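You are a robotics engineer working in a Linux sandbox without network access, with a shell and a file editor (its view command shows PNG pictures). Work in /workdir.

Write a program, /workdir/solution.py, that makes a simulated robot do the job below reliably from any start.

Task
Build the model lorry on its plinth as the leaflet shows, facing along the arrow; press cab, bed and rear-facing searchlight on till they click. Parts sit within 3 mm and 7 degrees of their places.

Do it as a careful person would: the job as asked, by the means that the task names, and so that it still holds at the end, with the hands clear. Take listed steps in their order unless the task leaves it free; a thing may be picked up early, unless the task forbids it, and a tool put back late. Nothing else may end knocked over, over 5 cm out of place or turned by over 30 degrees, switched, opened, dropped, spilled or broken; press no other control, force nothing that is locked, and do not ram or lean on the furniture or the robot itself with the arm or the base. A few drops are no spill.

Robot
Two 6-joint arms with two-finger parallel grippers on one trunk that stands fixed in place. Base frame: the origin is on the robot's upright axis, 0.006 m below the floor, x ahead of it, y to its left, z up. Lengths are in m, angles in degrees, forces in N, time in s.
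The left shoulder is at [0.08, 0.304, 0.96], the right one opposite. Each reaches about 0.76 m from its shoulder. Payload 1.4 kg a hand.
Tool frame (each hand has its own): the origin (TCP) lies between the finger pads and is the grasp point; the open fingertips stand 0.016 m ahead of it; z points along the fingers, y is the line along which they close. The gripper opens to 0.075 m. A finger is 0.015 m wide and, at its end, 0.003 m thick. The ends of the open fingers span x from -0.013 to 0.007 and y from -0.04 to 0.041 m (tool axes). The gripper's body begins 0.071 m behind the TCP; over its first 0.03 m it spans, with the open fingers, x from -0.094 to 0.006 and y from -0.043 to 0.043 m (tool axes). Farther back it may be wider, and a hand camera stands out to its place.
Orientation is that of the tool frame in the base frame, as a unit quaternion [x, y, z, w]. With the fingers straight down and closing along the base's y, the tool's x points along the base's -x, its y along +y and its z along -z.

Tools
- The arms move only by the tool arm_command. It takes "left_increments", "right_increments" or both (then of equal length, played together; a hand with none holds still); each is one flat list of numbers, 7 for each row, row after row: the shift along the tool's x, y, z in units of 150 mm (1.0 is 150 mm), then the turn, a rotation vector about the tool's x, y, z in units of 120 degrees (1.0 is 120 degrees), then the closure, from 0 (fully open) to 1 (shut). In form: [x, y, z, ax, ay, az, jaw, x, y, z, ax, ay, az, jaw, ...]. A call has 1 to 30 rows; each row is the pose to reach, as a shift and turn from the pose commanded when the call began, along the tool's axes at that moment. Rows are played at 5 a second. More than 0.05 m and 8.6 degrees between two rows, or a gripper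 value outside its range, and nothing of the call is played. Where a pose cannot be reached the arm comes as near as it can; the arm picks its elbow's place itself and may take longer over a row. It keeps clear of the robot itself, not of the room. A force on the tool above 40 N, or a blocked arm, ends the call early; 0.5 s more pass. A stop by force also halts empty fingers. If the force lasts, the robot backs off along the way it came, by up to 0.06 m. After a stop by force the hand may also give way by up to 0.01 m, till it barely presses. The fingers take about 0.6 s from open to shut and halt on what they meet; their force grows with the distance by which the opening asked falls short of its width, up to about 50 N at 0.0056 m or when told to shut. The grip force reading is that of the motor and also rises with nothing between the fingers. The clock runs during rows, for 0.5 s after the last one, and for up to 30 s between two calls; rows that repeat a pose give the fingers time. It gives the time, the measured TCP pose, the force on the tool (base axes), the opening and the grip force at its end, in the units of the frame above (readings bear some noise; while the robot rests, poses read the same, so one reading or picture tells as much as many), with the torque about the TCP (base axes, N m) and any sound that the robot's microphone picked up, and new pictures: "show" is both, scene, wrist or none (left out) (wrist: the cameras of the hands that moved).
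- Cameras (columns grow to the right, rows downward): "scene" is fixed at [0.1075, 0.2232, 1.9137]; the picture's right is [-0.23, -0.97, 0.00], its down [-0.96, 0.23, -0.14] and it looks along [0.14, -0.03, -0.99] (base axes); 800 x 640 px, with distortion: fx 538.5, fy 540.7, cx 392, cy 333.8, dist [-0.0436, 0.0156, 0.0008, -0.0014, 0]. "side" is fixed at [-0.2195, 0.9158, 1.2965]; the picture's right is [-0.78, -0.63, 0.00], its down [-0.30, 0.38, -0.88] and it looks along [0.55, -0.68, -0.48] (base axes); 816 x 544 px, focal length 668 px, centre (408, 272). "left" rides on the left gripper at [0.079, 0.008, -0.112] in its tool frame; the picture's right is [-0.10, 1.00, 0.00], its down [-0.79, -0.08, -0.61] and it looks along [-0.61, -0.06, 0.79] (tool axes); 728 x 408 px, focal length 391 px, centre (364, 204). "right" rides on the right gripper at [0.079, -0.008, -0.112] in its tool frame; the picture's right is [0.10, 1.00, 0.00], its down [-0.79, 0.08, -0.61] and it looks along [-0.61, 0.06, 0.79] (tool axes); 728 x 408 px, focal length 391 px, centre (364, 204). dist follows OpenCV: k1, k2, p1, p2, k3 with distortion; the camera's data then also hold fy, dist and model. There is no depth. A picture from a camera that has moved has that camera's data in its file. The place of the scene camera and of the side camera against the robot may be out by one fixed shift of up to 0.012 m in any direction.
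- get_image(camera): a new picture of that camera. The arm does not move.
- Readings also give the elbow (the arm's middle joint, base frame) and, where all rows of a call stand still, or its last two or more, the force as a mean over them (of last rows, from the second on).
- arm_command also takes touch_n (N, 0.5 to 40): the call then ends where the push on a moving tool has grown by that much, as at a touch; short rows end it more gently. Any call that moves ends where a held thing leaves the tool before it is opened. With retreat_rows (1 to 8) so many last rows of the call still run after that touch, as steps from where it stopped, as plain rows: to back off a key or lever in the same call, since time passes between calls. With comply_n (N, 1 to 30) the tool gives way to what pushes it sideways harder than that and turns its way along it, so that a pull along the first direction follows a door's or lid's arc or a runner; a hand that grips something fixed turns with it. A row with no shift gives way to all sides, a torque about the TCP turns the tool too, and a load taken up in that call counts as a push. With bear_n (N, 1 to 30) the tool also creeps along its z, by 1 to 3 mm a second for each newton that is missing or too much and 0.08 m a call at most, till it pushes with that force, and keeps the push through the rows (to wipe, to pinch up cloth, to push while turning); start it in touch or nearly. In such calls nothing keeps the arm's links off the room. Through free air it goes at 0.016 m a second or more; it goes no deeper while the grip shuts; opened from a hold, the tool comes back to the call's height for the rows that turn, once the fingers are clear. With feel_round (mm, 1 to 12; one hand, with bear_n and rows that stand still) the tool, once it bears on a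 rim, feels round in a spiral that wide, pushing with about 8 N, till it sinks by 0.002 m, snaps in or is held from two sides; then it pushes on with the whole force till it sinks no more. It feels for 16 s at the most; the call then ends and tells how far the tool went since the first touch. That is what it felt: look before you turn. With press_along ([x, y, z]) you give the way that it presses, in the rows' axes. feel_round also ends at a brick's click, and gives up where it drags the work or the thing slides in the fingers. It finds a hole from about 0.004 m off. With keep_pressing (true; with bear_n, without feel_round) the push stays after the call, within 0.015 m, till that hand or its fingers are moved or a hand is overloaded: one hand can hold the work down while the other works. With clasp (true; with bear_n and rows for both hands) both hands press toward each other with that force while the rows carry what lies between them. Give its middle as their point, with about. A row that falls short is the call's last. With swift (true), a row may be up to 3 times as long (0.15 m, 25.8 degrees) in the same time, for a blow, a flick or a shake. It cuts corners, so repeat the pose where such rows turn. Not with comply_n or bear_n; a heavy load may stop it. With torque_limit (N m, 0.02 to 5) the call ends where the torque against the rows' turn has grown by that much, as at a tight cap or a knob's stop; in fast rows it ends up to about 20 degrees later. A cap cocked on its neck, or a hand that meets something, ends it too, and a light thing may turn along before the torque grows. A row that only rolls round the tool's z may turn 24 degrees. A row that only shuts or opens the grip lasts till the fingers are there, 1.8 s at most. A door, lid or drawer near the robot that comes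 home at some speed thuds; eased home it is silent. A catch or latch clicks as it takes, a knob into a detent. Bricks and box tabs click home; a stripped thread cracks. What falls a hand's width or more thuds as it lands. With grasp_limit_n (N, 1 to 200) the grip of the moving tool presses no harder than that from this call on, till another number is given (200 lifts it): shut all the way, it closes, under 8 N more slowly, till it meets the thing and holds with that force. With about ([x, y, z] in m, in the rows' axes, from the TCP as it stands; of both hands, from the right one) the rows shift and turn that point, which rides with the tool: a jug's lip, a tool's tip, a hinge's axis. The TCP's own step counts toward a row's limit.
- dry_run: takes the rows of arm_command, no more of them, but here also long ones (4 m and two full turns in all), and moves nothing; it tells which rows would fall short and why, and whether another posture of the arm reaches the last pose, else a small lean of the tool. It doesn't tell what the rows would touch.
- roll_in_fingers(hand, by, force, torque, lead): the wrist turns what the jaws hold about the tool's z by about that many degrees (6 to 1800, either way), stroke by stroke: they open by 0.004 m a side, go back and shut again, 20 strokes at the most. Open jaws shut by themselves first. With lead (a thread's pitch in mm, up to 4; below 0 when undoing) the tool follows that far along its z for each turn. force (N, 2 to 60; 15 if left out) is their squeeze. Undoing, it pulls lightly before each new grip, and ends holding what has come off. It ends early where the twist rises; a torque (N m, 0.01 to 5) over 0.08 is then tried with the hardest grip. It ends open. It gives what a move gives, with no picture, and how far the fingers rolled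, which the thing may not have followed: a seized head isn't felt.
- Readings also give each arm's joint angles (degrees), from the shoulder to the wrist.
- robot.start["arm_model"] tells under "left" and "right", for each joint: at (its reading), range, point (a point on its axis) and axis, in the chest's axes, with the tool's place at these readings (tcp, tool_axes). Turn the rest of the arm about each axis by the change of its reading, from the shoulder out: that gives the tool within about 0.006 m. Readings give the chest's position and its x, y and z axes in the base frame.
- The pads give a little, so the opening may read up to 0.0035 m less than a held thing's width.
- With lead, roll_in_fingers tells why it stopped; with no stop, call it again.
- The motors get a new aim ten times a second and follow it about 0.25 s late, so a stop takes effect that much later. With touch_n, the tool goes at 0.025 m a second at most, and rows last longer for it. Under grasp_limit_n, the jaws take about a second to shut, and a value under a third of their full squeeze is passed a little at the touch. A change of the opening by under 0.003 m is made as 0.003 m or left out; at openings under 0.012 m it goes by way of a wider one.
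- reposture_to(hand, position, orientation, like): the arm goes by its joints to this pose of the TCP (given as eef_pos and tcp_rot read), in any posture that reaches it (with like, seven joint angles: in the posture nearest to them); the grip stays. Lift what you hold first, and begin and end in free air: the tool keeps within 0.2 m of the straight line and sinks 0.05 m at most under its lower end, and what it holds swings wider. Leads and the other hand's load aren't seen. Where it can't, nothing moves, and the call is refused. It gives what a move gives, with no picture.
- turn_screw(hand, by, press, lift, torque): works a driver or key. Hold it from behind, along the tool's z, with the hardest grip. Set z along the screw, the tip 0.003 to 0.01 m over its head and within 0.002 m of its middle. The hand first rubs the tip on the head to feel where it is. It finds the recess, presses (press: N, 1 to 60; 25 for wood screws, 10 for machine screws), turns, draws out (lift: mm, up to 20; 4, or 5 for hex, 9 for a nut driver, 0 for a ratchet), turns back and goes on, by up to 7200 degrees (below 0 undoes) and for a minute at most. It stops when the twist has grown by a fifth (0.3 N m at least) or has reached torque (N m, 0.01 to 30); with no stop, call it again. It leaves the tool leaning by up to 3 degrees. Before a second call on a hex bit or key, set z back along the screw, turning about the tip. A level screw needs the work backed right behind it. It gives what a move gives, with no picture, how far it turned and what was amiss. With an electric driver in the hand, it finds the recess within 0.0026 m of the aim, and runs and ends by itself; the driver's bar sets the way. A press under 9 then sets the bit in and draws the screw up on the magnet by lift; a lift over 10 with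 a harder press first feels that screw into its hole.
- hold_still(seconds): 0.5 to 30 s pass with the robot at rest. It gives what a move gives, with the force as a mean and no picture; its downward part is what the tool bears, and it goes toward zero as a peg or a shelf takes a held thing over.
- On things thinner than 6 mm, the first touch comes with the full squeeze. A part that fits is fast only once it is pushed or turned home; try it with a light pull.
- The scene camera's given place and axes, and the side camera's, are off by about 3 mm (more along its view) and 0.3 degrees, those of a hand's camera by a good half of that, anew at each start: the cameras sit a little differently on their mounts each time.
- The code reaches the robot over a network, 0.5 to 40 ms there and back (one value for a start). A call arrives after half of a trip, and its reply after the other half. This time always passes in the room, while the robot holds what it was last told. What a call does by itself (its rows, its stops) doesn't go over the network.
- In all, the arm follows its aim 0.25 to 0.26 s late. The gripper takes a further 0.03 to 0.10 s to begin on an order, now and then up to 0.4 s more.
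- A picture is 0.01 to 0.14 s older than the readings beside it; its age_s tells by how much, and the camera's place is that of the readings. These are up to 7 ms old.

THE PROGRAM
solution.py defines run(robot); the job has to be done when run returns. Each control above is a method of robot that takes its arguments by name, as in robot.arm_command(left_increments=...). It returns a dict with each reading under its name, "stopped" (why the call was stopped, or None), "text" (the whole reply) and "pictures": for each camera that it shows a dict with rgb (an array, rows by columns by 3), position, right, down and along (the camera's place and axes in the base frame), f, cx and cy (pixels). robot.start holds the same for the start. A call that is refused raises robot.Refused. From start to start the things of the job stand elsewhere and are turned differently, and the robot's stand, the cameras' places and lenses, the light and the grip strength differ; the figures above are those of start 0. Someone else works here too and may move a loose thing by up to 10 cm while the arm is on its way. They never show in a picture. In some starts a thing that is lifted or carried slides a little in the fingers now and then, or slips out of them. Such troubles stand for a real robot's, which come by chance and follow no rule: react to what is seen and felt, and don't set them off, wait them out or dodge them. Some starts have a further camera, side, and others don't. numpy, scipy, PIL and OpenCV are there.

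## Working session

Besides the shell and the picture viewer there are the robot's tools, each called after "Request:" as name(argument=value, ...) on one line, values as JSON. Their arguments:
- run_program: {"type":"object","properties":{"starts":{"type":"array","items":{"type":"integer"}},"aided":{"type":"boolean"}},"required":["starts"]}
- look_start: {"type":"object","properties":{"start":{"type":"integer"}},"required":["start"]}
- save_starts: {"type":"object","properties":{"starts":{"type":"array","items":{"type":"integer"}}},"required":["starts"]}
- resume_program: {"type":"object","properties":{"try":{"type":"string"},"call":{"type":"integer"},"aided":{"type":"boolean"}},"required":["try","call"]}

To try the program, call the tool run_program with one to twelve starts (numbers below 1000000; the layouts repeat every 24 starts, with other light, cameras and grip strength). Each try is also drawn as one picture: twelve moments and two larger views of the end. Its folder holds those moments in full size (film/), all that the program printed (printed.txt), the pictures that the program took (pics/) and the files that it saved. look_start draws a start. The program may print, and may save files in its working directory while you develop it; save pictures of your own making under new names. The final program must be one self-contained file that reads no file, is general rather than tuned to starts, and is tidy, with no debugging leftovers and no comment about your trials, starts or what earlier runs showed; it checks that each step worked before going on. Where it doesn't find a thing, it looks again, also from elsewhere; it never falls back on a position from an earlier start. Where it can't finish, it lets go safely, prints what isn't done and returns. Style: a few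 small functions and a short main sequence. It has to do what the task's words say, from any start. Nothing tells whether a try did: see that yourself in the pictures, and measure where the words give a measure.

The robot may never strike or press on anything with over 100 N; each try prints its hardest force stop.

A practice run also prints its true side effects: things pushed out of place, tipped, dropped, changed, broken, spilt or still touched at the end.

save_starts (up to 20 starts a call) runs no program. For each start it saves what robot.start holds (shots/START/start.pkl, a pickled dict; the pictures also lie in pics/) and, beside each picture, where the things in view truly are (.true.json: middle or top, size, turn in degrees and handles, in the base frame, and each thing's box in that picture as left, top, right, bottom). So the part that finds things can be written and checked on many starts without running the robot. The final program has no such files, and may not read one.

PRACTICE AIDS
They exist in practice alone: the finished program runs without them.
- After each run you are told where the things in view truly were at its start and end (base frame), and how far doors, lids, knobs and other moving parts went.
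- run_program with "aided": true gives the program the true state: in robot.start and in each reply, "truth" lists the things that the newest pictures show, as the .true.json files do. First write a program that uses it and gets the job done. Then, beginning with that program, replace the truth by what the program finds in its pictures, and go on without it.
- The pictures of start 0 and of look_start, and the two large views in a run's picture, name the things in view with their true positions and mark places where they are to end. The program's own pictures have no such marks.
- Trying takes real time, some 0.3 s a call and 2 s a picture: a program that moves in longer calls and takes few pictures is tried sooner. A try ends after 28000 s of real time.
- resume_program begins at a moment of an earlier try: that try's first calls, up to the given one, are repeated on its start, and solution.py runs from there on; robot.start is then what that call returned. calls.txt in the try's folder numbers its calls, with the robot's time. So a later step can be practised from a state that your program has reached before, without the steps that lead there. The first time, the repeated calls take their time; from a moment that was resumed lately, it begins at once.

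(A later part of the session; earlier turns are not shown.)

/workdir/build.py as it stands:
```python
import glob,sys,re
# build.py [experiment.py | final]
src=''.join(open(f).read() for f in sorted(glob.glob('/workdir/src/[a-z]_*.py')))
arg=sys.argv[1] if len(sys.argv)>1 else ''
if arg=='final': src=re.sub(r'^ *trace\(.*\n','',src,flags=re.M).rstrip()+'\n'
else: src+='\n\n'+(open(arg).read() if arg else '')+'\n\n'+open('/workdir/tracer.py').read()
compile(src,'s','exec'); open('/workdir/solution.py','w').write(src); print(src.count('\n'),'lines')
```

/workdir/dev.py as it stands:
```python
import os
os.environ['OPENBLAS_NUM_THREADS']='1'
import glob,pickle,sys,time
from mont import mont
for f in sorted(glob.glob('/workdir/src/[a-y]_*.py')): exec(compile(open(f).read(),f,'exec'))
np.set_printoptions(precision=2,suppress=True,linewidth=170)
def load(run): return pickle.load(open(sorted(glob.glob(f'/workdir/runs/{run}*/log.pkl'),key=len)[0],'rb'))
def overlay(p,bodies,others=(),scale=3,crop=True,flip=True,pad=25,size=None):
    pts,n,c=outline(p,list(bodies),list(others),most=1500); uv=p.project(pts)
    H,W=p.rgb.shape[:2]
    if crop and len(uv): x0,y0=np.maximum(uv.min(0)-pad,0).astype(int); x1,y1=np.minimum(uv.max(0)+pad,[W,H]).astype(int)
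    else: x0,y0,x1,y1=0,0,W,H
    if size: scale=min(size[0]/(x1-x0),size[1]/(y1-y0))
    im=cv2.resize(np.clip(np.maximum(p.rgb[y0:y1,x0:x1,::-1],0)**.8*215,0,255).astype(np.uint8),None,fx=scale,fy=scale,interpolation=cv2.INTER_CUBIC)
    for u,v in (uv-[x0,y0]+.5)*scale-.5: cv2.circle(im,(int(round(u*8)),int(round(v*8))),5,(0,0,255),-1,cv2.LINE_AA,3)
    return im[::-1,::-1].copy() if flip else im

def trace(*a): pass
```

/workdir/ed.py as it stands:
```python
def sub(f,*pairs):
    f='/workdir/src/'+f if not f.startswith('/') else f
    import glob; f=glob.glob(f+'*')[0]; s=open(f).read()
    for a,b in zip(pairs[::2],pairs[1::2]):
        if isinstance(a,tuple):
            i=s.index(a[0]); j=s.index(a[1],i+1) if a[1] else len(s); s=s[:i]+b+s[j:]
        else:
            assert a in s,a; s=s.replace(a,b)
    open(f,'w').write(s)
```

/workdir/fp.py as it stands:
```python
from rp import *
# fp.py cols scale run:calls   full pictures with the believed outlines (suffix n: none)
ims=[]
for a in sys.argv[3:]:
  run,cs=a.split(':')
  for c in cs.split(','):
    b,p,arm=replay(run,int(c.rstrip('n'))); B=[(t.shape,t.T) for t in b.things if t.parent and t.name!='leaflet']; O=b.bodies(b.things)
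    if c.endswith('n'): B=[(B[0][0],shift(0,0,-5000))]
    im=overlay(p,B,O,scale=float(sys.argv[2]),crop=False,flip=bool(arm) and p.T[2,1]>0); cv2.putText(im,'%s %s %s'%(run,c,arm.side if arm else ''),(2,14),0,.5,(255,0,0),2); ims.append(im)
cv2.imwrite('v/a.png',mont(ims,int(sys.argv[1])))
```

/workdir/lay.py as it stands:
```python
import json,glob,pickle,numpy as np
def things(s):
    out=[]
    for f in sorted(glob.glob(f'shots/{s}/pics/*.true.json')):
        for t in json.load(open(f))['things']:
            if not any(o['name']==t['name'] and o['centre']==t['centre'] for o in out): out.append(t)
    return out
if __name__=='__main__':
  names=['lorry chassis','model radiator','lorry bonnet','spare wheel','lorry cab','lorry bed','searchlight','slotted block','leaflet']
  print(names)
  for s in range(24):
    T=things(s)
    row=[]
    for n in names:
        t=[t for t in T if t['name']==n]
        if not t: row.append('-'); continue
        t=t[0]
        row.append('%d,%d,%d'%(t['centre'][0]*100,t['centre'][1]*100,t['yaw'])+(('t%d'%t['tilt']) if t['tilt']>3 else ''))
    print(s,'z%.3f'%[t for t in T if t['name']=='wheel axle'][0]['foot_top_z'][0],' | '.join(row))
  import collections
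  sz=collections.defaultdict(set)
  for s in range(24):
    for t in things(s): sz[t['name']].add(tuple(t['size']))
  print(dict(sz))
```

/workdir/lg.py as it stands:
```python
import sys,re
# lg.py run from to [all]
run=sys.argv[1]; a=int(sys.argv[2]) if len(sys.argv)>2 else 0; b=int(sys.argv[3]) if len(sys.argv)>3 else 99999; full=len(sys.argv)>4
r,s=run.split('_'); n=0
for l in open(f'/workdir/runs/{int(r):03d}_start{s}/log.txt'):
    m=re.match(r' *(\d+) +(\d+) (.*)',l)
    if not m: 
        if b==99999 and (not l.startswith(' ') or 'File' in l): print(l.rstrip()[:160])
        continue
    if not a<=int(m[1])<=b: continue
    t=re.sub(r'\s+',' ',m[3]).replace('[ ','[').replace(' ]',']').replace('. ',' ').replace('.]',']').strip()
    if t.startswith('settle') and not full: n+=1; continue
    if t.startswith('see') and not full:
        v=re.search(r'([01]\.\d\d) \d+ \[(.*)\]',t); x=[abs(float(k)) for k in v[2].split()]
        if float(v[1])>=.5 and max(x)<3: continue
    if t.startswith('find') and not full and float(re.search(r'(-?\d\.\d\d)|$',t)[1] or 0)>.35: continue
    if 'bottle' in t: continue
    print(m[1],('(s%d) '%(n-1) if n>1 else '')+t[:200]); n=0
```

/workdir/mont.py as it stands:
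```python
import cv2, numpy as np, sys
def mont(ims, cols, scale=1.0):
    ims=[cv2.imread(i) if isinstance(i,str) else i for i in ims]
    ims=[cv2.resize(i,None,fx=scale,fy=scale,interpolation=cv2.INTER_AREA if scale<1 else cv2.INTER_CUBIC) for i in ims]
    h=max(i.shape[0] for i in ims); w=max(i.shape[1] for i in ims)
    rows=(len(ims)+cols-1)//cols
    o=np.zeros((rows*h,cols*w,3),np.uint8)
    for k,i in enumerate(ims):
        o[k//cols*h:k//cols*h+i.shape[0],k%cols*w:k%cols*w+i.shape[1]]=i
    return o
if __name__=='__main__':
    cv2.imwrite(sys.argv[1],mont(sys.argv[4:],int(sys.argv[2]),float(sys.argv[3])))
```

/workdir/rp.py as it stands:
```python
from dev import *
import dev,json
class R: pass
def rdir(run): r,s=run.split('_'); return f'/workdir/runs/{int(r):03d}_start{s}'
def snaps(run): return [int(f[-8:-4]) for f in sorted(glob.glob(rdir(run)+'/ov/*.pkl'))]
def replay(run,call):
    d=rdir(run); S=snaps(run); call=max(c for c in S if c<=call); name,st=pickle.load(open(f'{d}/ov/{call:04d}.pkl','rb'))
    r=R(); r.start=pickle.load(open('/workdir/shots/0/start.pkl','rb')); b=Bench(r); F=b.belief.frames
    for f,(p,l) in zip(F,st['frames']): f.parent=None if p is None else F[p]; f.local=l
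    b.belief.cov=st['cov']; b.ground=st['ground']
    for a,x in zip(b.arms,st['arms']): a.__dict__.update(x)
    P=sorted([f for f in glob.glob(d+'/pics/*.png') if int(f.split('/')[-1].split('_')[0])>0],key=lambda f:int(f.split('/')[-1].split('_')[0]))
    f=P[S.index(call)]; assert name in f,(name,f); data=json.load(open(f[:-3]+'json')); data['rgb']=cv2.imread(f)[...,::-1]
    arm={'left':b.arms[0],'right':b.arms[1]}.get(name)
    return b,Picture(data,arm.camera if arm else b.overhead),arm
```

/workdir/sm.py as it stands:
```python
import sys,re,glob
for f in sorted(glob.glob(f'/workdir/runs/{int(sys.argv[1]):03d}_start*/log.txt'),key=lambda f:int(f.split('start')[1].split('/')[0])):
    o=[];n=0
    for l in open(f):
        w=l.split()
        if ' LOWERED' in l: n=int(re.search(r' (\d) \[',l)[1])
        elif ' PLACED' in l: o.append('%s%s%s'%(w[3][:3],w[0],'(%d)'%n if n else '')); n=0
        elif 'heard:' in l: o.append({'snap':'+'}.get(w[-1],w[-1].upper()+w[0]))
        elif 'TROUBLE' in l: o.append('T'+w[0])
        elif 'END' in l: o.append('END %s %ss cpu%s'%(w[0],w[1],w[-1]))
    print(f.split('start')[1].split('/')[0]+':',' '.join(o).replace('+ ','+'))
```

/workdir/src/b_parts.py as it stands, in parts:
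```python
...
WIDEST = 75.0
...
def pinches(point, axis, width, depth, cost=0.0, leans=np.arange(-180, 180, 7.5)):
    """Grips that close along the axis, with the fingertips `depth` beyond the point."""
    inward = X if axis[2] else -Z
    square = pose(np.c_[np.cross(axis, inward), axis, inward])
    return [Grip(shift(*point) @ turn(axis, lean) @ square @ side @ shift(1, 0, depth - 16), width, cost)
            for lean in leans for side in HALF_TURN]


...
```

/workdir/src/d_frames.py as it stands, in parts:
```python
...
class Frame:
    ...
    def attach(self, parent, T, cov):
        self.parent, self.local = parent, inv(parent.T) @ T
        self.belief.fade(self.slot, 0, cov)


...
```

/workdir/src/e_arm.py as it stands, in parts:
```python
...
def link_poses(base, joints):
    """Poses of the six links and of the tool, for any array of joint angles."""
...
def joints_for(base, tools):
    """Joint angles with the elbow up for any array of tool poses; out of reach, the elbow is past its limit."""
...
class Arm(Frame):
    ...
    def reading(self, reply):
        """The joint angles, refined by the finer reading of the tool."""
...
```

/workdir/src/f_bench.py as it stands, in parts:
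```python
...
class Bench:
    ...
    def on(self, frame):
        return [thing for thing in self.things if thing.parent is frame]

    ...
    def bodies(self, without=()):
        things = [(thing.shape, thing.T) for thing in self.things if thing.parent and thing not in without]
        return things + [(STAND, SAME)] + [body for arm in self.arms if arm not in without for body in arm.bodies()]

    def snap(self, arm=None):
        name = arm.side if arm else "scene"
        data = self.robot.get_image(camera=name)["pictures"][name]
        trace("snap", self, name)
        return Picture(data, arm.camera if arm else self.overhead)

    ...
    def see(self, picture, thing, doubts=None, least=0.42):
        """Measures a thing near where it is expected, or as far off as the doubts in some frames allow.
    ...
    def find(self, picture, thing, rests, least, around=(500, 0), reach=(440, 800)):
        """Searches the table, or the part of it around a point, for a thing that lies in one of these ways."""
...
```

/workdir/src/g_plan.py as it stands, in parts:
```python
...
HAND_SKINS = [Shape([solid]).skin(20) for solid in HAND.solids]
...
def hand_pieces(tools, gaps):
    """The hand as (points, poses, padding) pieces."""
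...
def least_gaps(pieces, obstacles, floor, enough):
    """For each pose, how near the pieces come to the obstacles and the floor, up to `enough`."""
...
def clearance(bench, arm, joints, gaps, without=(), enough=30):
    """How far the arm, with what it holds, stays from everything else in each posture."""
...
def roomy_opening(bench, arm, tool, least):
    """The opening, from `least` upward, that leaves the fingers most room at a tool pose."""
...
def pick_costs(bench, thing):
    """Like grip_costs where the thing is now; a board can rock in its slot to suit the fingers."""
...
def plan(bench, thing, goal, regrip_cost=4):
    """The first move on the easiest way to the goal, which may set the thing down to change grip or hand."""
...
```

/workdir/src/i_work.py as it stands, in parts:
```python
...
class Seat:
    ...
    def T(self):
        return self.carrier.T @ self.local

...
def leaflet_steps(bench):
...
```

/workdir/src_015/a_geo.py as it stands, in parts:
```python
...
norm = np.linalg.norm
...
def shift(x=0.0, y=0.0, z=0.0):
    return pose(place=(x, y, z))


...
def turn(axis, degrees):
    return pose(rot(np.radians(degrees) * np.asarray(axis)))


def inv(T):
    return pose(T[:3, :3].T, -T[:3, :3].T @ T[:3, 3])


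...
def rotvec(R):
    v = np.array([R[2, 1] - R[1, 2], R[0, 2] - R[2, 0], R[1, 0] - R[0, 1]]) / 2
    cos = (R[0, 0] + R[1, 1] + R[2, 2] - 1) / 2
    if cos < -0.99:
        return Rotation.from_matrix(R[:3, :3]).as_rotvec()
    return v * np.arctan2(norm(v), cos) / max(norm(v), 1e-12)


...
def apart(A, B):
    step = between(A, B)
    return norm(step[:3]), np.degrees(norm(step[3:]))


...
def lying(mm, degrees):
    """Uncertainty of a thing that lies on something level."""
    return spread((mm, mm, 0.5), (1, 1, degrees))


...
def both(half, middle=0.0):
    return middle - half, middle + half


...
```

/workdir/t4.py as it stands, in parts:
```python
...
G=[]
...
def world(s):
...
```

```bash
cd /workdir && grep -h "!! dry" runs/017_start*/log.txt | sed 's/.*(row/(row/; s/row [0-9]*/row N/; s/by [0-9.]* m and [0-9.]*/by N/' | cut -c1-130 | sort | uniq -c | sort -rn | head -5; grep -h -m2 "!! dry" runs/017_start{0,6,9,15}/log.txt | sed 's/, [0-9]*//g' | cut -c1-160; python3 lg.py 17_7 300 | grep -v "hover\|bore\|shaken\|sunk" | head -14 | cut -c1-140
```

```text
     26 (row N: joint 6 at its end (1 is at the shoulder); short by N degrees; another posture of the arm reaches the last pose)
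     22 (row N: joint 4 at its end (1 is at the shoulder); short by N degrees; another posture of the arm reaches the last pose)
      3 (row N: joint 4, 6 at its end (1 is at the shoulder); short by N degrees; another posture of the arm reaches the last pose)
      2 (row N: the arm would meet the other arm; short by N degrees; another posture of the arm reaches the last pose)
      1 (row N: the arm would meet the robot's body; short by N degrees; another posture of the arm reaches th
   9  108   !! dry left hand would fall short: row 30 (row 30: joint 6 at its end (1 is at the shoulder); short by 0.003 m and 165.0 degrees; another posture of
  21  139   !! dry left hand would fall short: row 28 (row 28: joint 4 at its end (1 is at the shoulder); short by 0.013 m and 328.0 degrees; another posture of
   9  113   !! dry left hand would fall short: row 30 (row 30: joint 6 at its end (1 is at the shoulder); short by 0.004 m and 151.0 degrees; another posture of
  61  223   !! dry right hand would fall short: row 28 (row 28: joint 6 at its end (1 is at the shoulder); short by 0.024 m and 195.0 degrees; another posture o
  21  125   !! dry right hand would fall short: row 28 (row 28: joint 4 at its end (1 is at the shoulder); short by 0.011 m and 306.0 degrees; another posture o
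  37  162   !! dry left hand would fall short: row 29 (row 29: joint 6 at its end (1 is at the shoulder); short by 0.016 m and 253.0 degrees; another posture of
   4   92   !! dry left hand would fall short: row 30 (row 30: joint 6 at its end (1 is at the shoulder); short by 0.02 m and 192.0 degrees; another posture of 
   5   95   !! dry left hand would fall short: row 30 (row 30: joint 6 at its end (1 is at the shoulder); short by 0.02 m and 192.0 degrees; another posture of 
303 (s2) see r plinth 0.00 0 [0 0 0 0 0 0]
317 (s11) see r plinth 0.00 0 [0 0 0 0 0 0]
326 (s7) see r plinth 0.00 0 [0 0 0 0 0 0]
332 see r plinth 0.18 7 [0.1 -0.1 -0.4 0 -0 0]
333 LOWERED chassis 0 [0.9 0 1.5 0.3 0.4 0.1]
339 see r plinth 0.00 0 [0 0 0 0 0 0]
340 PLACED chassis [[None, True], [True, True]] lorry False [1 0.4 1.9 -0.1 0.8 0.1]
349 PLAN bonnet 17.0 [('r', 47, 52)]
363 (s9) gripped 46.1 47 [0.6 -0 0.5 0.9 0.1 -0.2]
368 see r chassis 0.83 378 [0.6 -3.4 -1 -0.1 0.4 -0.2]
390 LOWERED bonnet 0 [0.3 0.9 0.1 0.6 0.1 0.4]
397 PLACED bonnet [[True, True], [True, True]] lorry [-0.2 1.4 0.3] [-0.1 0.3 0.4 0.4 0.2 0.1]
408 PLAN radiator 41.7 [('r', 42.2, 30), ('l', 9, 45)]
419 (s5) gripped 0.0 42.2 [-0.1 -0.6 -1 -0 -0.2 -0.3]
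```

```bash
cd /workdir && grep  "!! dry.*meet" runs/017_start*/log.txt | sed 's/, [0-9]*//g' | cut -c1-180; python3 lg.py 17_7 405 432 all | cut -c1-120; grep -B12 "grip on the axle" runs/017_start7/log.txt | cut -c1-110 | sed 's/  */ /g'; python3 fp.py 3 0.7 17_7:411,414,417
```

```text
runs/017_start11/log.txt: 240  487   !! dry right hand would fall short: row 28 (row 28: the arm would meet the other arm; short by 0.01 m and 205.0 degrees; another posture of the
runs/017_start11/log.txt: 332  618   !! dry right hand would fall short: row 28 (row 28: the arm would meet the other arm; short by 0.01 m and 210.0 degrees; another posture of the
runs/017_start6/log.txt: 368  680   !! dry left hand would fall short: row 18 (row 18: the arm would meet the robot's body; short by 0.003 m and 5.0 degrees; another posture of the
408 find r radiator 0.59 0.25 0.21 [624.5 -209.4 745] [0 -0 1]
408 see r radiator 0.75 318 [0.3 0.1 -0.3 -0 0.2 0]
408 PLAN radiator 41.7 [('r', 42.2, 30), ('l', 9, 45)]
410 see r radiator 0.82 356 [0.2 2.2 0.3 -0 -0.1 0.2]
411 settle [-0.6 2.2 -0.8 -0.3 -0.2 -0.1]
412 settle [0.2 0.5 -0.2 -0.1 -0.1 -0]
413 see r radiator 0.81 360 [-0.2 0.3 0 -0.1 -0.1 0.1]
414 settle [0.5 -2.4 1.8 0.2 0 0]
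415 settle [-1 0.9 -0.1 -0.1 -0 0.2]
416 settle [-0.5 0.3 -0.3 -0 0.1 -0.1]
417 see r radiator 0.84 391 [-0.2 0.1 0.3 -0 -0.1 0.1]
417 settle [-0.5 0.4 -0.5 -0.1 0.1 -0.1]
419 gripped 0.0 42.2 [-0.1 -0.6 -1 -0 -0.2 -0.3]
419 TROUBLE the grip on the radiator failed
429 find r radiator 0.24 0.23 0.19 [623.9 -214.5 746.8] [-0 0 1]
429 find r radiator 0.58 0.37 0.32 [617.6 -207.1 753.6] [-1 -0 0.1]
429 see r radiator 0.73 276 [0.7 0 -0.6 0.1 0.1 0.2]
429 TROUBLE no way to bring the radiator to its place
 46 187 PLAN axle 6.7 [('l', 12, 31)]
 49 191 doubted
 49 191 see l axle 0.51 302 [ 18.9 -14.5 0.8 0.1 0.7 15.6]
 50 192 settle [ 0.4 -0.7 0.5 0. 0.1 0. ]
 51 193 see l axle 0.46 347 [ 0.1 -0.4 -0.5 -0.1 -0.2 0.6]
 52 194 settle [-0.4 -0.5 0.8 0. 0. -0. ]
 53 196 settle [ 0.2 -0.6 0.7 0. 0.1 -0.1]
 54 197 see l axle 0.50 426 [-0.6 0.3 -0.4 0. -0.1 0.2]
 54 197 settle [ 0.6 -0.9 0.8 -0.1 0.1 -0.1]
 55 197 settle [-1.5 -0.2 0.3 -0.1 0. -0. ]
 56 198 settle [ 0.2 -0.3 -0. -0.1 0.3 0.3]
 58 199 gripped 0.0 12 [-0.4 0.3 0.2 0.8 -0.4 0.4]
 58 199 TROUBLE the grip on the axle failed
```

View /workdir/v/a.png

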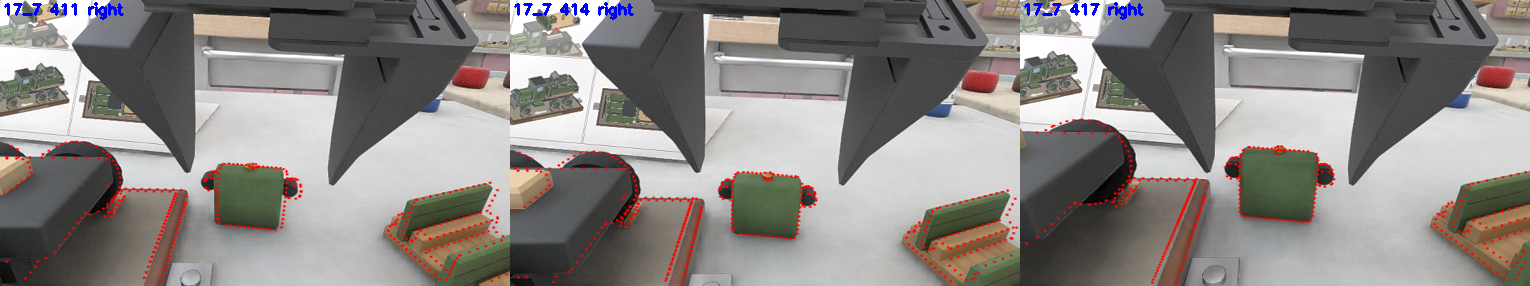

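```bash
cd /workdir && python3 - <<'E'
from ed import sub
sub('e_',("        for first in range(0, len(rows) - 1, 30):","            order = "),'''        while len(rows) > 1:
            tools = link_poses(self.base, np.array(rows[:31]))[-1]
            steps = [np.r_[T[:3, 3] / 150, np.degrees(rotvec(T)) / 120, self.jaw] for T in inv(tools[0]) @ tools[1:]]
            steps = list(itertools.takewhile(lambda step: norm(step[3:6]) < 1.25, steps))
''',"""            self.aim = self.reading(reply) if reply["stopped"] else rows[first + len(steps)]
""","""            rows = rows[len(steps):]
            self.aim = self.reading(reply) if reply["stopped"] else rows[0]
""")
sub('g_',("def roomy_opening","@functools.cache\ndef skin_of"),'''def roomy_opening(bench, arm, tool, least):
    """The opening, from `least` upward, that leaves the fingers most room at a tool pose, as long as each step gains."""
    gaps = np.minimum(least + np.arange(0, 21, 4), WIDEST)
    tools = np.array([tool] * len(gaps))
    fingers = least_gaps(hand_pieces(tools, gaps)[len(HAND_SKINS):], bench.bodies(bench.arms), -np.inf, 14)
    room = clearance(bench, arm, joints_for(arm.base, tools), gaps, enough=5)
    return gaps[np.cumprod((np.diff(fingers) > 0.8) & (room[1:] > room[0] - 0.3)).sum()]


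''')
sub('i_',"""        picture = bench.snap(arm)
        if part.parent is bench["slotted block"]:""","""        picture, before = bench.snap(arm), part.T
        if part.parent is bench["slotted block"]:""","least=0.3) is False:","least=0.3) is False or apart(before, part.T)[0] > 10:")
sub('b_',"    grips += [grip for y in both(27.2)","    grips += pinches((-4, 0, 31), Y, 42.2, 1.5, 2) + pinches((5.5, 0, 25.8), Y, 62.2, 4, 2.5)\n    grips += [grip for y in both(27.2)")
E
cat > t12.py <<'E'
from t4 import *
s=int(sys.argv[1]); b=world(s); seats=leaflet_steps(b); rnd=np.random.default_rng(0)
for x in seats:
    t=x.part; c=t.centre; o=[]
    if x in (seats[0],seats[1],seats[9]) or (len(sys.argv)>2 and t.name[:3] not in sys.argv[2]): t.attach(x.carrier,x.T,lying(1,1)); continue
    if 'board' in t.name: c=np.array([380,-250,0])
    for rest in t.kind.rests:
        r=[]
        for k in range(2):
            t.attach(b.table,shift(*c[:2],b.table.T[2,3])@turn(Z,rnd.uniform(0,360))@rest,lying(1,1))
            try: plan(b,t,x.T); r.append('%d'%G[-1][1])
            except Trouble: r.append('F%.0f'%pick_costs(b,t)[0].min())
        o.append('(%s)%s'%(','.join('%g'%v for v in rest[2,:3].round(1)+0),'/'.join(r)))
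    print(t.name,*o,flush=True); t.attach(x.carrier,x.T,lying(1,1))
E
python3 t12.py 5
```

```text
axle (0,0,1)9/9 (0,1,0)Finf/Finf
chassis (0,0,1)9/10 (0,0,-1)F2/F2
bonnet (0,0,1)5/5 (1,0,0)17/17 (0,1,0)8/8 (0,0,-1)24/24
radiator (0,0,1)6/15 (1,0,0)27/27 (-1,0,0.1)12/12 (0,0,-1)33/33
cab (-1,0,0.1)8/16 (0,0,1)3/3 (1,0,0)17/17 (0,1,0)23/12 (0,-1,0)21/23 (0,0,-1)33/33
bed (0,0,1)4/3 (0.2,0,-1)F3/33 (-1,0,0)Finf/9 (0,1,0)Finf/Finf (0,-1,0)Finf/Finf
spare wheel (0,0,1)5/5 (1,0,0)13/13
side board (0,1,0)F7/F7 (0,0,1)3/3
tail board (0,1,0)F7/Finf (0,0,1)4/4
searchlight (-1,0,0.1)18/19 (0,0,1)12/3 (1,0,0.3)15/F2 (0.8,0,-0.6)F2/F2 (0,1,0.1)F4/F4 (0,-1,0.1)F4/F4 (0.7,0.7,0.1)Finf/Finf (0.7,-0.7,0.1)Finf/Finf
```

```bash
cd /workdir && python3 build.py
```

```text
2087 lines
```

Request:
run_program(starts=[0,6,10,15])

```text
start 0: the program ran to its end; ended at 1462 s after 1243 calls; force stops 0; side effects: none; picture: runs/018_start0/film.png
truly, at the start (base frame, m): wheel axle middle [0.264, 0.182, 0.767], turned 6.0 degrees; wheel axle middle [0.452, 0.456, 0.767], turned 127.0 degrees; wheel axle middle [0.452, 0.626, 0.767], turned 0.0 degrees; lorry chassis middle [0.252, 0.461, 0.764], turned -75.0 degrees; model radiator middle [0.577, 0.029, 0.766], turned 88.0 degrees; lorry bonnet middle [0.455, -0.31, 0.764], turned 100.0 degrees; spare wheel middle [0.113, 0.498, 0.753], turned -135.0 degrees; side board middle [0.532, -0.09, 0.768], turned -100.0 degrees; side board middle [0.568, -0.097, 0.768], turned -100.0 degrees; tail board middle [0.603, -0.103, 0.768], turned -100.0 degrees; lorry cab middle [0.363, -0.183, 0.77], turned 162.0 degrees; lorry bed middle [0.358, 0.019, 0.772], turned 142.0 degrees; searchlight middle [0.545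, -0.25, 0.764], turned -56.0 degrees; slotted block middle [0.568, -0.097, 0.755], turned -100.0 degrees; leaflet middle [0.689, 0.324, 0.879], turned -75.0 degrees
truly, at the end (base frame, m): wheel axle middle [0.396, 0.278, 0.781], turned 104.0 degrees; wheel axle middle [0.436, 0.119, 0.781], turned 104.0 degrees; wheel axle middle [0.425, 0.165, 0.781], turned -76.0 degrees; lorry chassis middle [0.413, 0.208, 0.793], turned -76.0 degrees; model radiator middle [0.388, 0.308, 0.821], turned -75.0 degrees; lorry bonnet middle [0.396, 0.276, 0.819], turned -76.0 degrees; spare wheel middle [0.433, 0.128, 0.824], turned -24.0 degrees; side board middle [0.467, 0.158, 0.831], turned -76.0 degrees; side board middle [0.39, 0.137, 0.831], turned -75.0 degrees; tail board middle [0.442, 0.093, 0.831], turned -165.0 degrees; lorry cab middle [0.407, 0.231, 0.834], turned -76.0 degrees; lorry bed middle [0.429, 0.145, 0.826], turned -75.0 degrees; searchlight middle [0.424, 0.166, 0.863], turned -76.0 degrees
Setback: the searchlight is not where it was
Setback: the searchlight is not where it was
Setback: the searchlight is not where it was
Setback: the searchlight is not where it was
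Setback: the searchlight is not where it was
Setback: the searchlight is not where it was
The lorry is built.

start 6: the program ran to its end; ended at 1778 s after 1567 calls; force stops 0; side effects: none; picture: runs/018_start6/film.png
truly, at the start (base frame, m): wheel axle middle [0.425, 0.297, 0.764], turned -167.0 degrees; wheel axle middle [0.526, 0.339, 0.764], turned -178.0 degrees; wheel axle middle [0.503, 0.553, 0.764], turned 25.0 degrees; lorry chassis middle [0.258, 0.356, 0.76], turned -84.0 degrees; model radiator middle [0.455, -0.369, 0.763], turned 50.0 degrees; lorry bonnet middle [0.374, -0.393, 0.761], turned -178.0 degrees; spare wheel middle [0.337, 0.044, 0.75], turned 66.0 degrees; side board middle [0.607, -0.167, 0.765], turned -86.0 degrees; side board middle [0.643, -0.165, 0.765], turned -86.0 degrees; tail board middle [0.679, -0.162, 0.765], turned -86.0 degrees; lorry cab middle [0.429, -0.253, 0.767], turned 99.0 degrees; lorry bed middle [0.304, -0.267, 0.768], turned 31.0 degrees; searchlight middle [0.571, -0.273, 0.761], turned 13.0 degrees; leaflet middle [0.719, 0.158, 0.876], turned -76.0 degrees
truly, at the end (base frame, m): wheel axle middle [0.438, 0.13, 0.778], turned -85.0 degrees; wheel axle middle [0.452, -0.035, 0.778], turned 95.0 degrees; wheel axle middle [0.448, 0.014, 0.778], turned -85.0 degrees; lorry chassis middle [0.444, 0.057, 0.789], turned -85.0 degrees; model radiator middle [0.435, 0.159, 0.818], turned -86.0 degrees; lorry bonnet middle [0.438, 0.126, 0.816], turned -86.0 degrees; spare wheel middle [0.45, -0.027, 0.821], turned 58.0 degrees; side board middle [0.488, -0.003, 0.828], turned 94.0 degrees; side board middle [0.409, -0.009, 0.828], turned 94.0 degrees; tail board middle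 [0.453, -0.062, 0.828], turned 4.0 degrees; lorry cab middle [0.442, 0.081, 0.831], turned -85.0 degrees; lorry bed middle [0.449, -0.008, 0.823], turned -86.0 degrees; searchlight middle [0.447, 0.014, 0.86], turned -86.0 degrees
Setback: the left arm would not get there
Setback: the left arm would not get there
Setback: the grip on the slotted block failed
Setback: the slotted block is not where it was
Setback: the slotted block is not where it was
Setback: the slotted block is not where it was
Setback: the slotted block is not where it was
The lorry is built.

start 10: the program ran to its end; ended at 1587 s after 1452 calls; force stops 0; side effects: none; picture: runs/018_start10/film.png
truly, at the start (base frame, m): wheel axle middle [0.466, 0.401, 0.752], turned 25.0 degrees; wheel axle middle [0.329, 0.168, 0.752], turned -84.0 degrees; wheel axle middle [0.363, 0.601, 0.752], turned 3.0 degrees; lorry chassis middle [0.231, 0.4, 0.749], turned -82.0 degrees; model radiator middle [0.444, -0.199, 0.751], turned -77.0 degrees; lorry bonnet middle [0.375, 0.087, 0.749], turned 86.0 degrees; spare wheel middle [0.238, 0.118, 0.738], turned -53.0 degrees; side board middle [0.559, -0.129, 0.753], turned -69.0 degrees; side board middle [0.593, -0.116, 0.753], turned -69.0 degrees; tail board middle [0.626, -0.103, 0.753], turned -69.0 degrees; lorry cab middle [0.448, -0.093, 0.755], turned 18.0 degrees; lorry bed middle [0.313, -0.091, 0.756], turned 132.0 degrees; searchlight middle [0.476, -0.279, 0.749], turned -147.0 degrees; leaflet middle [0.74, 0.167, 0.864], turned -76.0 degrees
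truly, at the end (base frame, m): wheel axle middle [0.47, 0.083, 0.766], turned 99.0 degrees; wheel axle middle [0.444, 0.244, 0.766], turned -81.0 degrees; wheel axle middle [0.463, 0.13, 0.766], turned -81.0 degrees; lorry chassis middle [0.455, 0.174, 0.778], turned -81.0 degrees; model radiator middle [0.439, 0.275, 0.806], turned -81.0 degrees; lorry bonnet middle [0.444, 0.242, 0.804], turned 99.0 degrees; spare wheel middle [0.468, 0.091, 0.81], turned 77.0 degrees; side board middle [0.425, 0.106, 0.817], turned -81.0 degrees; side board middle [0.504, 0.118, 0.817], turned -81.0 degrees; tail board middle [0.473, 0.055, 0.817], turned 9.0 degrees; lorry cab middle [0.451, 0.197, 0.82], turned -81.0 degrees; lorry bed middle [0.465, 0.109, 0.812], turned -81.0 degrees; searchlight middle [0.462, 0.131, 0.848], turned -81.0 degrees
Setback: the grip on the slotted block failed
Setback: the grip on the slotted block failed
The lorry is built.

start 15: the program ran to its end; ended at 1493 s after 1354 calls; force stops 0; side effects: none; picture: runs/018_start15/film.png
truly, at the start (base frame, m): wheel axle middle [0.316, -0.002, 0.753], turned -23.0 degrees; wheel axle middle [0.614, 0.147, 0.753], turned -117.0 degrees; wheel axle middle [0.49, 0.041, 0.753], turned 25.0 degrees; lorry chassis middle [0.284, 0.308, 0.75], turned -114.0 degrees; model radiator middle [0.258, -0.565, 0.752], turned 29.0 degrees; lorry bonnet middle [0.475, -0.307, 0.75], turned -13.0 degrees; spare wheel middle [0.25, 0.103, 0.739], turned 53.0 degrees; side board middle [0.363, -0.421, 0.754], turned -111.0 degrees; side board middle [0.397, -0.433, 0.754], turned -111.0 degrees; tail board middle [0.431, -0.446, 0.754], turned -111.0 degrees; lorry cab middle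 [0.225, -0.374, 0.756], turned -38.0 degrees; lorry bed middle [0.272, -0.141, 0.758], turned 70.0 degrees; searchlight middle [0.317, -0.26, 0.75], turned -70.0 degrees; slotted block middle [0.397, -0.433, 0.741], turned -111.0 degrees; paint bottle middle [0.686, -0.658, 0.803], turned -98.0 degrees
truly, at the end (base frame, m): wheel axle middle [0.411, -0.034, 0.767], turned -98.0 degrees; wheel axle middle [0.395, -0.149, 0.767], turned -98.0 degrees; wheel axle middle [0.388, -0.197, 0.767], turned 82.0 degrees; lorry chassis middle [0.401, -0.105, 0.779], turned -98.0 degrees; model radiator middle [0.415, -0.004, 0.807], turned -99.0 degrees; lorry bonnet middle [0.41, -0.037, 0.805], turned -98.0 degrees; spare wheel middle [0.388, -0.188, 0.81], turned 29.0 degrees; side board middle [0.431, -0.174, 0.817], turned 82.0 degrees; side board middle [0.352, -0.162, 0.817], turned 82.0 degrees; tail board middle [0.384, -0.223, 0.817], turned -8.0 degrees; lorry cab middle [0.404, -0.082, 0.82], turned -98.0 degrees; lorry bed middle [0.391, -0.17, 0.812], turned -98.0 degrees; searchlight middle [0.394, -0.149, 0.849], turned -98.0 degrees
Setback: the right arm was stopped: stopped in row 15 (right hand): the held thing left the tool; the commanded pose is now the measured one
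Setback: the right arm would not get there
The lorry is built.
```

```bash
cd /workdir && cp -r src src_018; python3 sm.py 18; python3 lg.py 18_6 | grep -i "slotted\|dry\|TROUBLE" | cut -c1-150 | sed 's/row [0-9, ]*(/(/' ; python3 lg.py 18_10 | grep -i "slotted\|dry\|TROUBLE\|gripped .* 60 " | cut -c1-150; python3 lg.py 18_15 | grep -B2 -A1 "dry" | sed 's/row [0-9, ]*(/(/' | cut -c1-150;  python3 lg.py 18_0 | grep "searchlight" | cut -c1-130 | head -14
```

```text
0: axl73 axl118 axl171 cha218 bon296 rad339 +cab400 +bed453 spa495 sid551 sid606 tai650 T660 T667 T675 T682 T689 T698 +sea751 END 754 1435s cpu168
6: axl78 axl120 axl165 T174 T180 cha224 bon267 rad357 +cab411 +bed495 spa541 T559 T608 T621 T634 T647 sid724 sid778 tai823 +sea907 END 939 1706s cpu189
10: axl74 axl117 axl161 cha210 bon258 rad311 +cab406 +bed479 spa527 T549 T573 sid679 sid737 tai785 +sea834 END 870 1571s cpu177
15: axl111 axl156 axl202 cha251 T270 bon350 rad396 +cab471 +bed528 T543 spa590 sid662 sid723 tai766 +sea815 END 819 1465s cpu122
174 !! dry left hand would fall short: (row 18: the arm would meet the robot's body; short by 0
174 TROUBLE the left arm would not get there
180 !! dry left hand would fall short: (row 18: the arm would meet the robot's body; short by 0
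180 TROUBLE the left arm would not get there
550 SHIFT slotted block 35.62 19
559 TROUBLE the grip on the slotted block failed
569 SHIFT slotted block 40.06 19
578 see r slotted block 0.75 378 [3.2 2.8 -0.7 -0.1 1.2 -0.2]
588 see r slotted block 0.35 318 [0 0 -0.2 -0.2 0.1 -0]
593 (s4) see r slotted block 0.39 318 [-0 -0.3 -0.4 -0.4 0.2 -0.1]
595 LOWERED slotted block 0 [1 -0.7 0.1 -0.3 0.4 -1.5]
606 find r slotted block 0.28 0.27 0.10 [451.9 -260.6 743.2] [0 -0 1]
606 find r slotted block 0.29 0.26 0.10 [450.2 -259.7 744.8] [-0 -0 1]
606 see r slotted block 0.21 993 [0.2 -0.1 0.2 -0.1 -0.1 0.3]
608 find r slotted block 0.28 0.26 0.13 [449.7 -261.7 743.6] [-0 0 1]
608 find r slotted block 0.28 0.26 0.13 [449.7 -261.7 743.6] [-0 0 1]
608 see r slotted block 0.30 990 [-0 0 -0.1 0.2 -0.2 -0]
608 see r slotted block 0.30 990 [-0 0 -0.1 0.2 -0.2 -0]
608 TROUBLE the slotted block is not where it was
611 find s slotted block 0.13 0.12 0.10 [439 -264.4 743.9] [-0 -0 1]
614 find r slotted block 0.22 0.19 0.09 [449.7 -262.7 744] [0 0 1]
618 find r slotted block 0.29 0.29 0.10 [451.4 -258.2 744.2] [0 -0 1]
618 find r slotted block 0.30 0.28 0.10 [449.7 -261.8 744.1] [0 -0 1]
618 see r slotted block 0.41 1065 [0 -0 -0.5 0.2 0.3 -0.1]
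621 find r slotted block 0.27 0.25 0.12 [450.5 -262.7 742.9] [0 -0 1]
621 find r slotted block 0.27 0.25 0.11 [450.1 -262.3 743.7] [0 0 1]
621 see r slotted block 0.34 969 [0.1 -0 -0.3 0.2 0.1 0]
621 see r slotted block 0.34 969 [0.1 -0 -0.3 0.2 0.1 0]
621 TROUBLE the slotted block is not where it was
624 find s slotted block 0.13 0.12 0.10 [439 -264.4 743.9] [-0 -0 1]
627 find r slotted block 0.23 0.20 0.09 [448.6 -262.8 744] [-0 0 1]
631 find r slotted block 0.29 0.26 0.09 [448.8 -261.1 744.4] [-0 0 1]
631 find r slotted block 0.29 0.27 0.10 [449.4 -261.4 743.2] [0 -0 1]
631 see r slotted block 0.39 1038 [-0 -0.1 -0 -0.3 -0.1 -0]
634 find r slotted block 0.25 0.25 0.11 [449.5 -262.1 744.1] [-0 0 1]
634 find r slotted block 0.25 0.25 0.11 [449.5 -262.1 744.1] [-0 0 1]
634 see r slotted block 0.28 1034 [-0.1 -0.2 -0.6 -0.1 0.2 -0.1]
634 see r slotted block 0.28 1034 [-0.1 -0.2 -0.6 -0.1 0.2 -0.1]
634 TROUBLE the slotted block is not where it was
637 find s slotted block 0.18 0.12 0.11 [445 -265.5 744.4] [-0 -0 1]
640 find r slotted block 0.22 0.20 0.10 [449.2 -262.6 744.1] [-0 0 1]
644 find r slotted block 0.28 0.26 0.09 [451.9 -257.8 743.3] [0 0 1]
644 find r slotted block 0.30 0.27 0.10 [449 -261.3 743.9] [-0 0 1]
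644 see r slotted block 0.41 1085 [0.1 -0 -0.1 0 -0.1 -0]
647 find r slotted block 0.26 0.24 0.11 [449.7 -262.1 744.2] [-0 -0 1]
647 find r slotted block 0.26 0.23 0.12 [449.7 -262.1 744.2] [-0 -0 1]
647 see r slotted block 0.30 913 [0.1 -0.2 -0.5 0 0 0.2]
647 see r slotted block 0.30 913 [0.1 -0.2 -0.5 0 0 0.2]
647 TROUBLE the slotted block is not where it was
650 find s slotted block 0.12 0.12 0.10 [453.5 -244.3 743.6] [-0 0 1]
653 find r slotted block 0.22 0.19 0.10 [448.9 -263.6 744.6] [-0 -0 1]
657 find r slotted block 0.29 0.26 0.10 [448.9 -261.8 744.3] [-0 -0 1]
657 find r slotted block 0.29 0.28 0.10 [448.9 -261.8 744.3] [-0 -0 1]
657 see r slotted block 0.39 1091 [0.2 -0 -0.2 0.2 -0.2 -0]
659 find r slotted block 0.32 0.29 0.12 [449.9 -261.4 743.4] [-0 -0 1]
659 see r slotted block 0.43 861 [0.1 0 -0.1 0.1 -0.3 0]
662 see r slotted block 0.40 820 [-0.6 -1.6 -0.9 -0 -0.2 -0.1]
664 see r slotted block 0.44 840 [-0.4 -0.3 -0.7 0 -0.4 -0.1]
666 see r slotted block 0.44 793 [-0.1 -1.2 -0.3 -0.1 -0.1 -0.2]
732 see r slotted block 0.43 993 [0.1 -0.2 -0.2 -0.2 0 -0.1]
735 see r slotted block 0.36 774 [0.2 0.7 -0.5 0.1 -0.1 -0]
738 (s1) see r slotted block 0.46 838 [-0.8 0.6 -0.6 -0 0 -0.1]
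740 see r slotted block 0.49 799 [0 -0.9 -0.1 -0.1 -0 -0.1]
786 see r slotted block 0.44 838 [0.3 -0.2 -0.5 0.1 -0.3 0.1]
789 see r slotted block 0.48 704 [-1.4 -0.4 -0.4 0.2 0.1 0]
913 see r slotted block 0.58 601 [0 -3 -0.3 -0 -0.2 0.1]
913 PLAN slotted block 9.9 [('r', 60, 22)]
922 see r slotted block 0.47 514 [0 0.1 0.1 0.2 -0.1 0]
932 LOWERED slotted block 0 [-2.5 -0.8 -0.2 -0.2 -0.2 0.3]
535 SHIFT slotted block 31.95 14
537 see r slotted block 0.78 535 [-0.8 3.1 0 0.1 0.2 0.1]
549 (s9) gripped 65.8 60 [-0.7 0.1 -1.1 0.5 1 0.3]
549 TROUBLE the grip on the slotted block failed
560 SHIFT slotted block 36.96 14
573 (s8) gripped 65.8 60 [-0.9 0.5 0.4 1.1 0.9 0.5]
573 TROUBLE the grip on the slotted block failed
584 SHIFT slotted block 39.18 18
596 (s5) gripped 59.2 60 [0.2 -1.6 0.5 -0.2 0.1 -0]
602 see r slotted block 0.48 343 [-0 0.1 -0 0 0 -0]
609 LOWERED slotted block 0 [0.7 -0.2 0.3 0.1 0.1 -2]
621 find r slotted block 0.35 0.27 0.09 [363.6 -41.5 731.2] [-0 -0 1]
621 see r slotted block 0.47 988 [0.4 -0.2 -0.8 -0.1 -0.1 0]
633 (s2) see l slotted block 0.44 756 [-0.4 -1 -0 0 -0 -0]
842 PLAN slotted block 8.8 [('r', 60, 15)]
850 (s3) gripped 59.2 60 [-0.4 0.3 -0.4 0.1 -0.4 -0.1]
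852 see r slotted block 0.49 528 [-0 0 0.2 0.3 0.1 -0]
863 LOWERED slotted block 0 [-3.1 -1.5 -0.2 -0.3 0.5 -0.8]
543 (s1) doubted
543 see r spare wheel 0.99 302 [-3.2 1 0.7 0.2 0.2 -0.2]
543 !! dry right hand would fall short: (row 9: the arm would meet the robot's body; short by 0.005 m and 0.0 degrees; another posture of the arm reac
543 TROUBLE the right arm would not get there
3 find s searchlight 0.28 0.12 0.11 [570.7 -270.8 752] [-1 -0 0.1]
657 find r searchlight 0.25 0.09 0.08 [559.2 -276.7 759.1] [-1 -0 0.1]
657 find r searchlight 0.25 0.23 0.21 [558.6 -276.7 759.1] [-1 0 0.1]
657 see r searchlight 0.34 415 [-0.1 -0 0.2 -0 -0.4 -0.1]
660 find r searchlight 0.26 0.23 0.12 [557.6 -276.7 759.7] [-1 0 0.1]
660 find r searchlight 0.26 0.23 0.22 [557.6 -276.7 759.7] [-1 0 0.1]
660 see r searchlight 0.40 400 [0.2 0.3 0.2 -0 -0.3 0.6]
660 TROUBLE the searchlight is not where it was
662 find s searchlight 0.29 0.26 0.26 [604.1 332 764.8] [0.7 -0.7 0.1]
664 find l searchlight 0.24 0.20 0.13 [604.8 330.6 764.8] [0.7 -0.7 0.1]
664 find l searchlight 0.25 0.25 0.22 [605 327.9 766.1] [0 1 0.1]
664 see l searchlight 0.25 244 [0 0 -0 0 0.1 0.4]
667 find l searchlight 0.23 0.22 0.13 [607 328.4 766.2] [-0 1 0.2]
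667 find l searchlight 0.23 0.22 0.22 [606.3 325.1 766.1] [-0 1 0.2]
```

```bash
cd /workdir && cat ov.py | head -8; ls runs/018_start0/ov | grep "^06[5-9]\|^070" | grep jpg | tr '\n' ' ' | cut -c1-300; python3 - <<'E'
from rp import *
ims=[]
for c in (657,660):
    b,p,a=replay('18_0',c); t=b['searchlight']; b.find(p,t,[t.rest],.1,t.centre,30); b.see(p,t,least=.1)
    ims.append(overlay(p,[(t.shape,t.T)],b.bodies([t]),scale=4))
b,p,a=replay('18_6',659); t=b['slotted block']; b.see(p,t,least=.1); ims.append(overlay(p,[(x.shape,x.T) for x in [t]+b.on(t)],[],scale=2))
cv2.imwrite('v/a.png',mont(ims,3))
E
```

```text
import sys,glob,cv2
from mont import mont
# ov.py cols scale run:call,call ...
fs=[]
for a in sys.argv[3:]:
    run,cs=a.split(':'); r,s=run.split('_')
    for c in cs.split(','):
        c,_,k=c.partition('.'); g=sorted(glob.glob(f'/workdir/runs/{int(r):03d}_start{s}/ov/{int(c):04d}_*.jpg')); fs+=[g[int(k)]] if k else g
0650_381.jpg 0650_382.jpg 0657_383.jpg 0657_384.jpg 0657_385.jpg 0660_386.jpg 0660_387.jpg 0660_388.jpg 0662_389.jpg 0664_390.jpg 0664_391.jpg 0664_392.jpg 0667_393.jpg 0667_394.jpg 0667_395.jpg 0670_396.jpg 0672_397.jpg 0672_398.jpg 0672_399.jpg 0675_400.jpg 0675_401.jpg 0675_402.jpg 0678_403.jpg 0
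```

View /workdir/v/a.png

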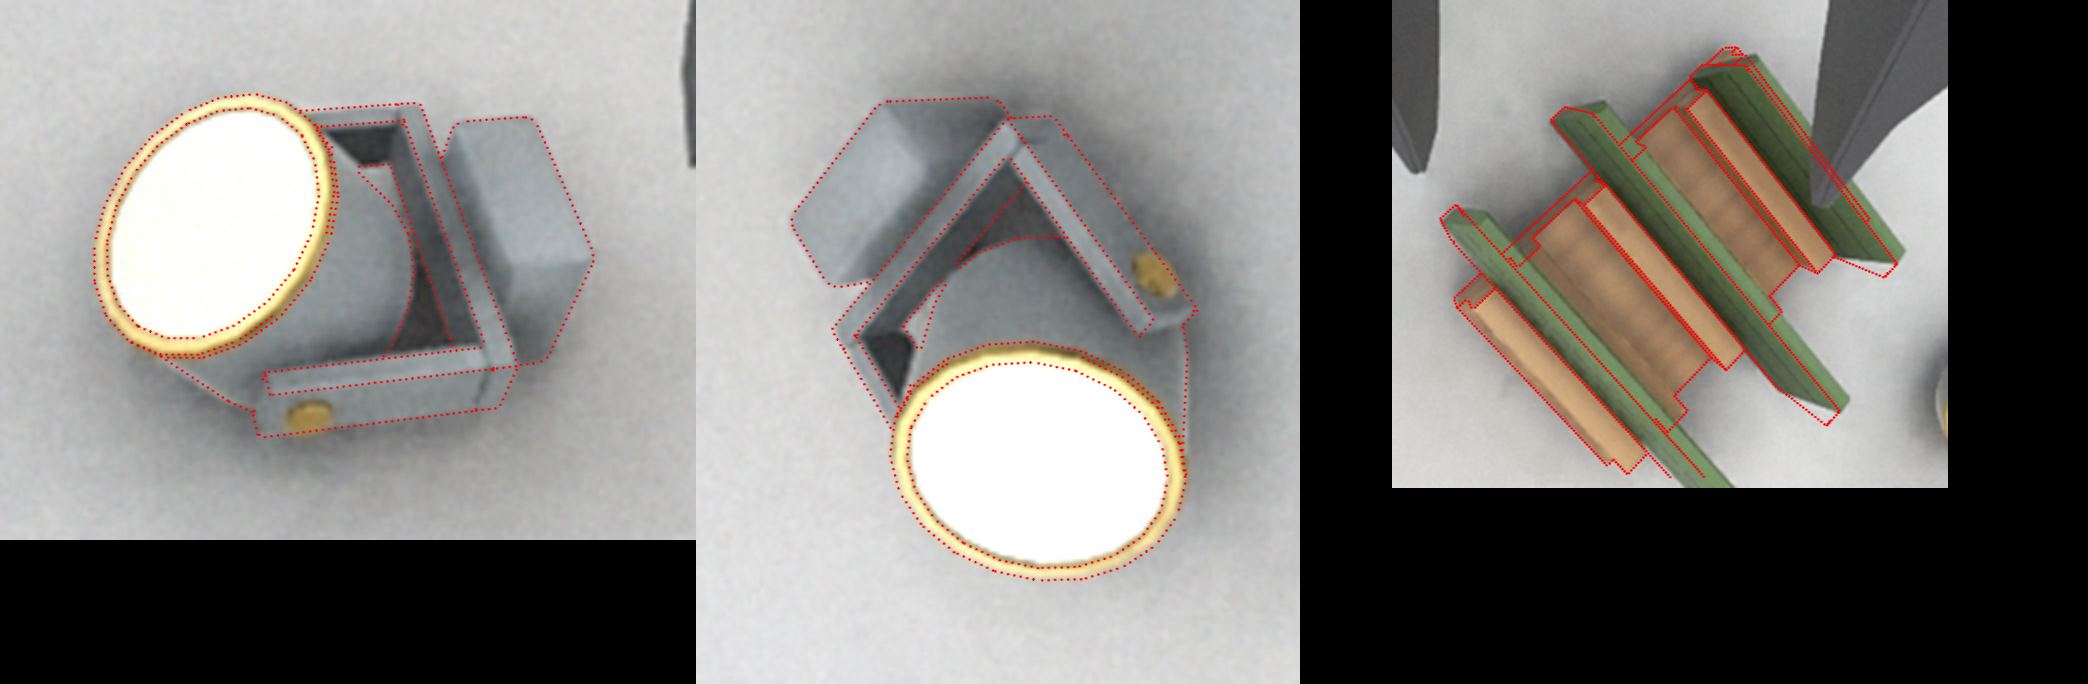

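```bash
cd /workdir && sed -n '/^def tone/,/^class Search/p;/^def edge_scores/,/^class Fit/p' src/c_vision.py
```

```text
def tone(rgb):
    """Brightness and two hues, scaled so that one material varies by about 1 in each."""
    r, g, b = np.moveaxis(np.log(np.maximum(rgb, 0) + 0.1), -1, 0)
    return np.stack([(r + g + b) / 0.9, (r - g) / 0.09, (r + g - 2 * b) / 0.28], -1).astype(np.float32)


def likeness(a, b):
    d = (a - b) ** 2
    return 16 / (4 + d[..., 0] + d[..., 1] + d[..., 2]) ** 2


class Search:
def edge_scores(picture, pixels, normal, colours, reach):
    """How well each place along the normals matches the expected edge, and the exact offsets of the peaks."""
    steps = np.arange(-reach - 2, reach + 3)
    line = pixels[:, None] + steps[:, None] * normal[:, None]
    aside = (normal[:, ::-1] * (1, -1))[:, None]
    seen = sum(picture.sample(line + k * aside) for k in (-1, 0, 1)) / 3
    colours = colours * np.clip(np.median(seen.mean((1, 2)) / colours.mean((0, 2))), 0.55, 1.1)
    change = colours[1] - colours[0]
    size = norm(change, axis=1)[:, None]
    slope = np.einsum("nkc,nc->nk", seen[:, 2:] - seen[:, :-2], change / size)
    a, b, c = slope[:, :-2], slope[:, 1:-1], slope[:, 2:]
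    tones = tone(seen)
    match = [0.15 + 0.85 * likeness(t, tone(k)[:, None]) for t, k in zip((tones[:, :-4], tones[:, 4:]), colours)]
    score = np.clip((b - 0.015) / (0.35 * size + 0.03), 0, 1) * match[0] * match[1] * ((b >= a) & (b > c))
    return score, steps[2:-2] + np.clip((c - a) / np.maximum(2 * (2 * b - a - c), 1e-6), -0.5, 0.5)


class Edges:
    """The edges of rigidly joined (shape, pose in T) members that a camera sees, and how a step of T moves them."""

    def __init__(self, picture, members, T, others, most=700):
        self.points, self.normal, self.colours = outline(picture, [(s, T @ local) for s, local in members], list(others), most)
        self.pixels = picture.project(self.points)
        slide = np.stack([((picture.project(self.points + 0.1 * axis) - self.pixels) * self.normal).sum(1) * 10 for axis in (X, Y, Z)], 1)
        self.motion = np.c_[slide, np.cross(self.points - T[:3, 3], slide)]
        self.worth = np.clip((norm(tone(self.colours[0]) - tone(self.colours[1]), axis=1) - 0.7) / 2, 0.1, 1)


class Fit:
```

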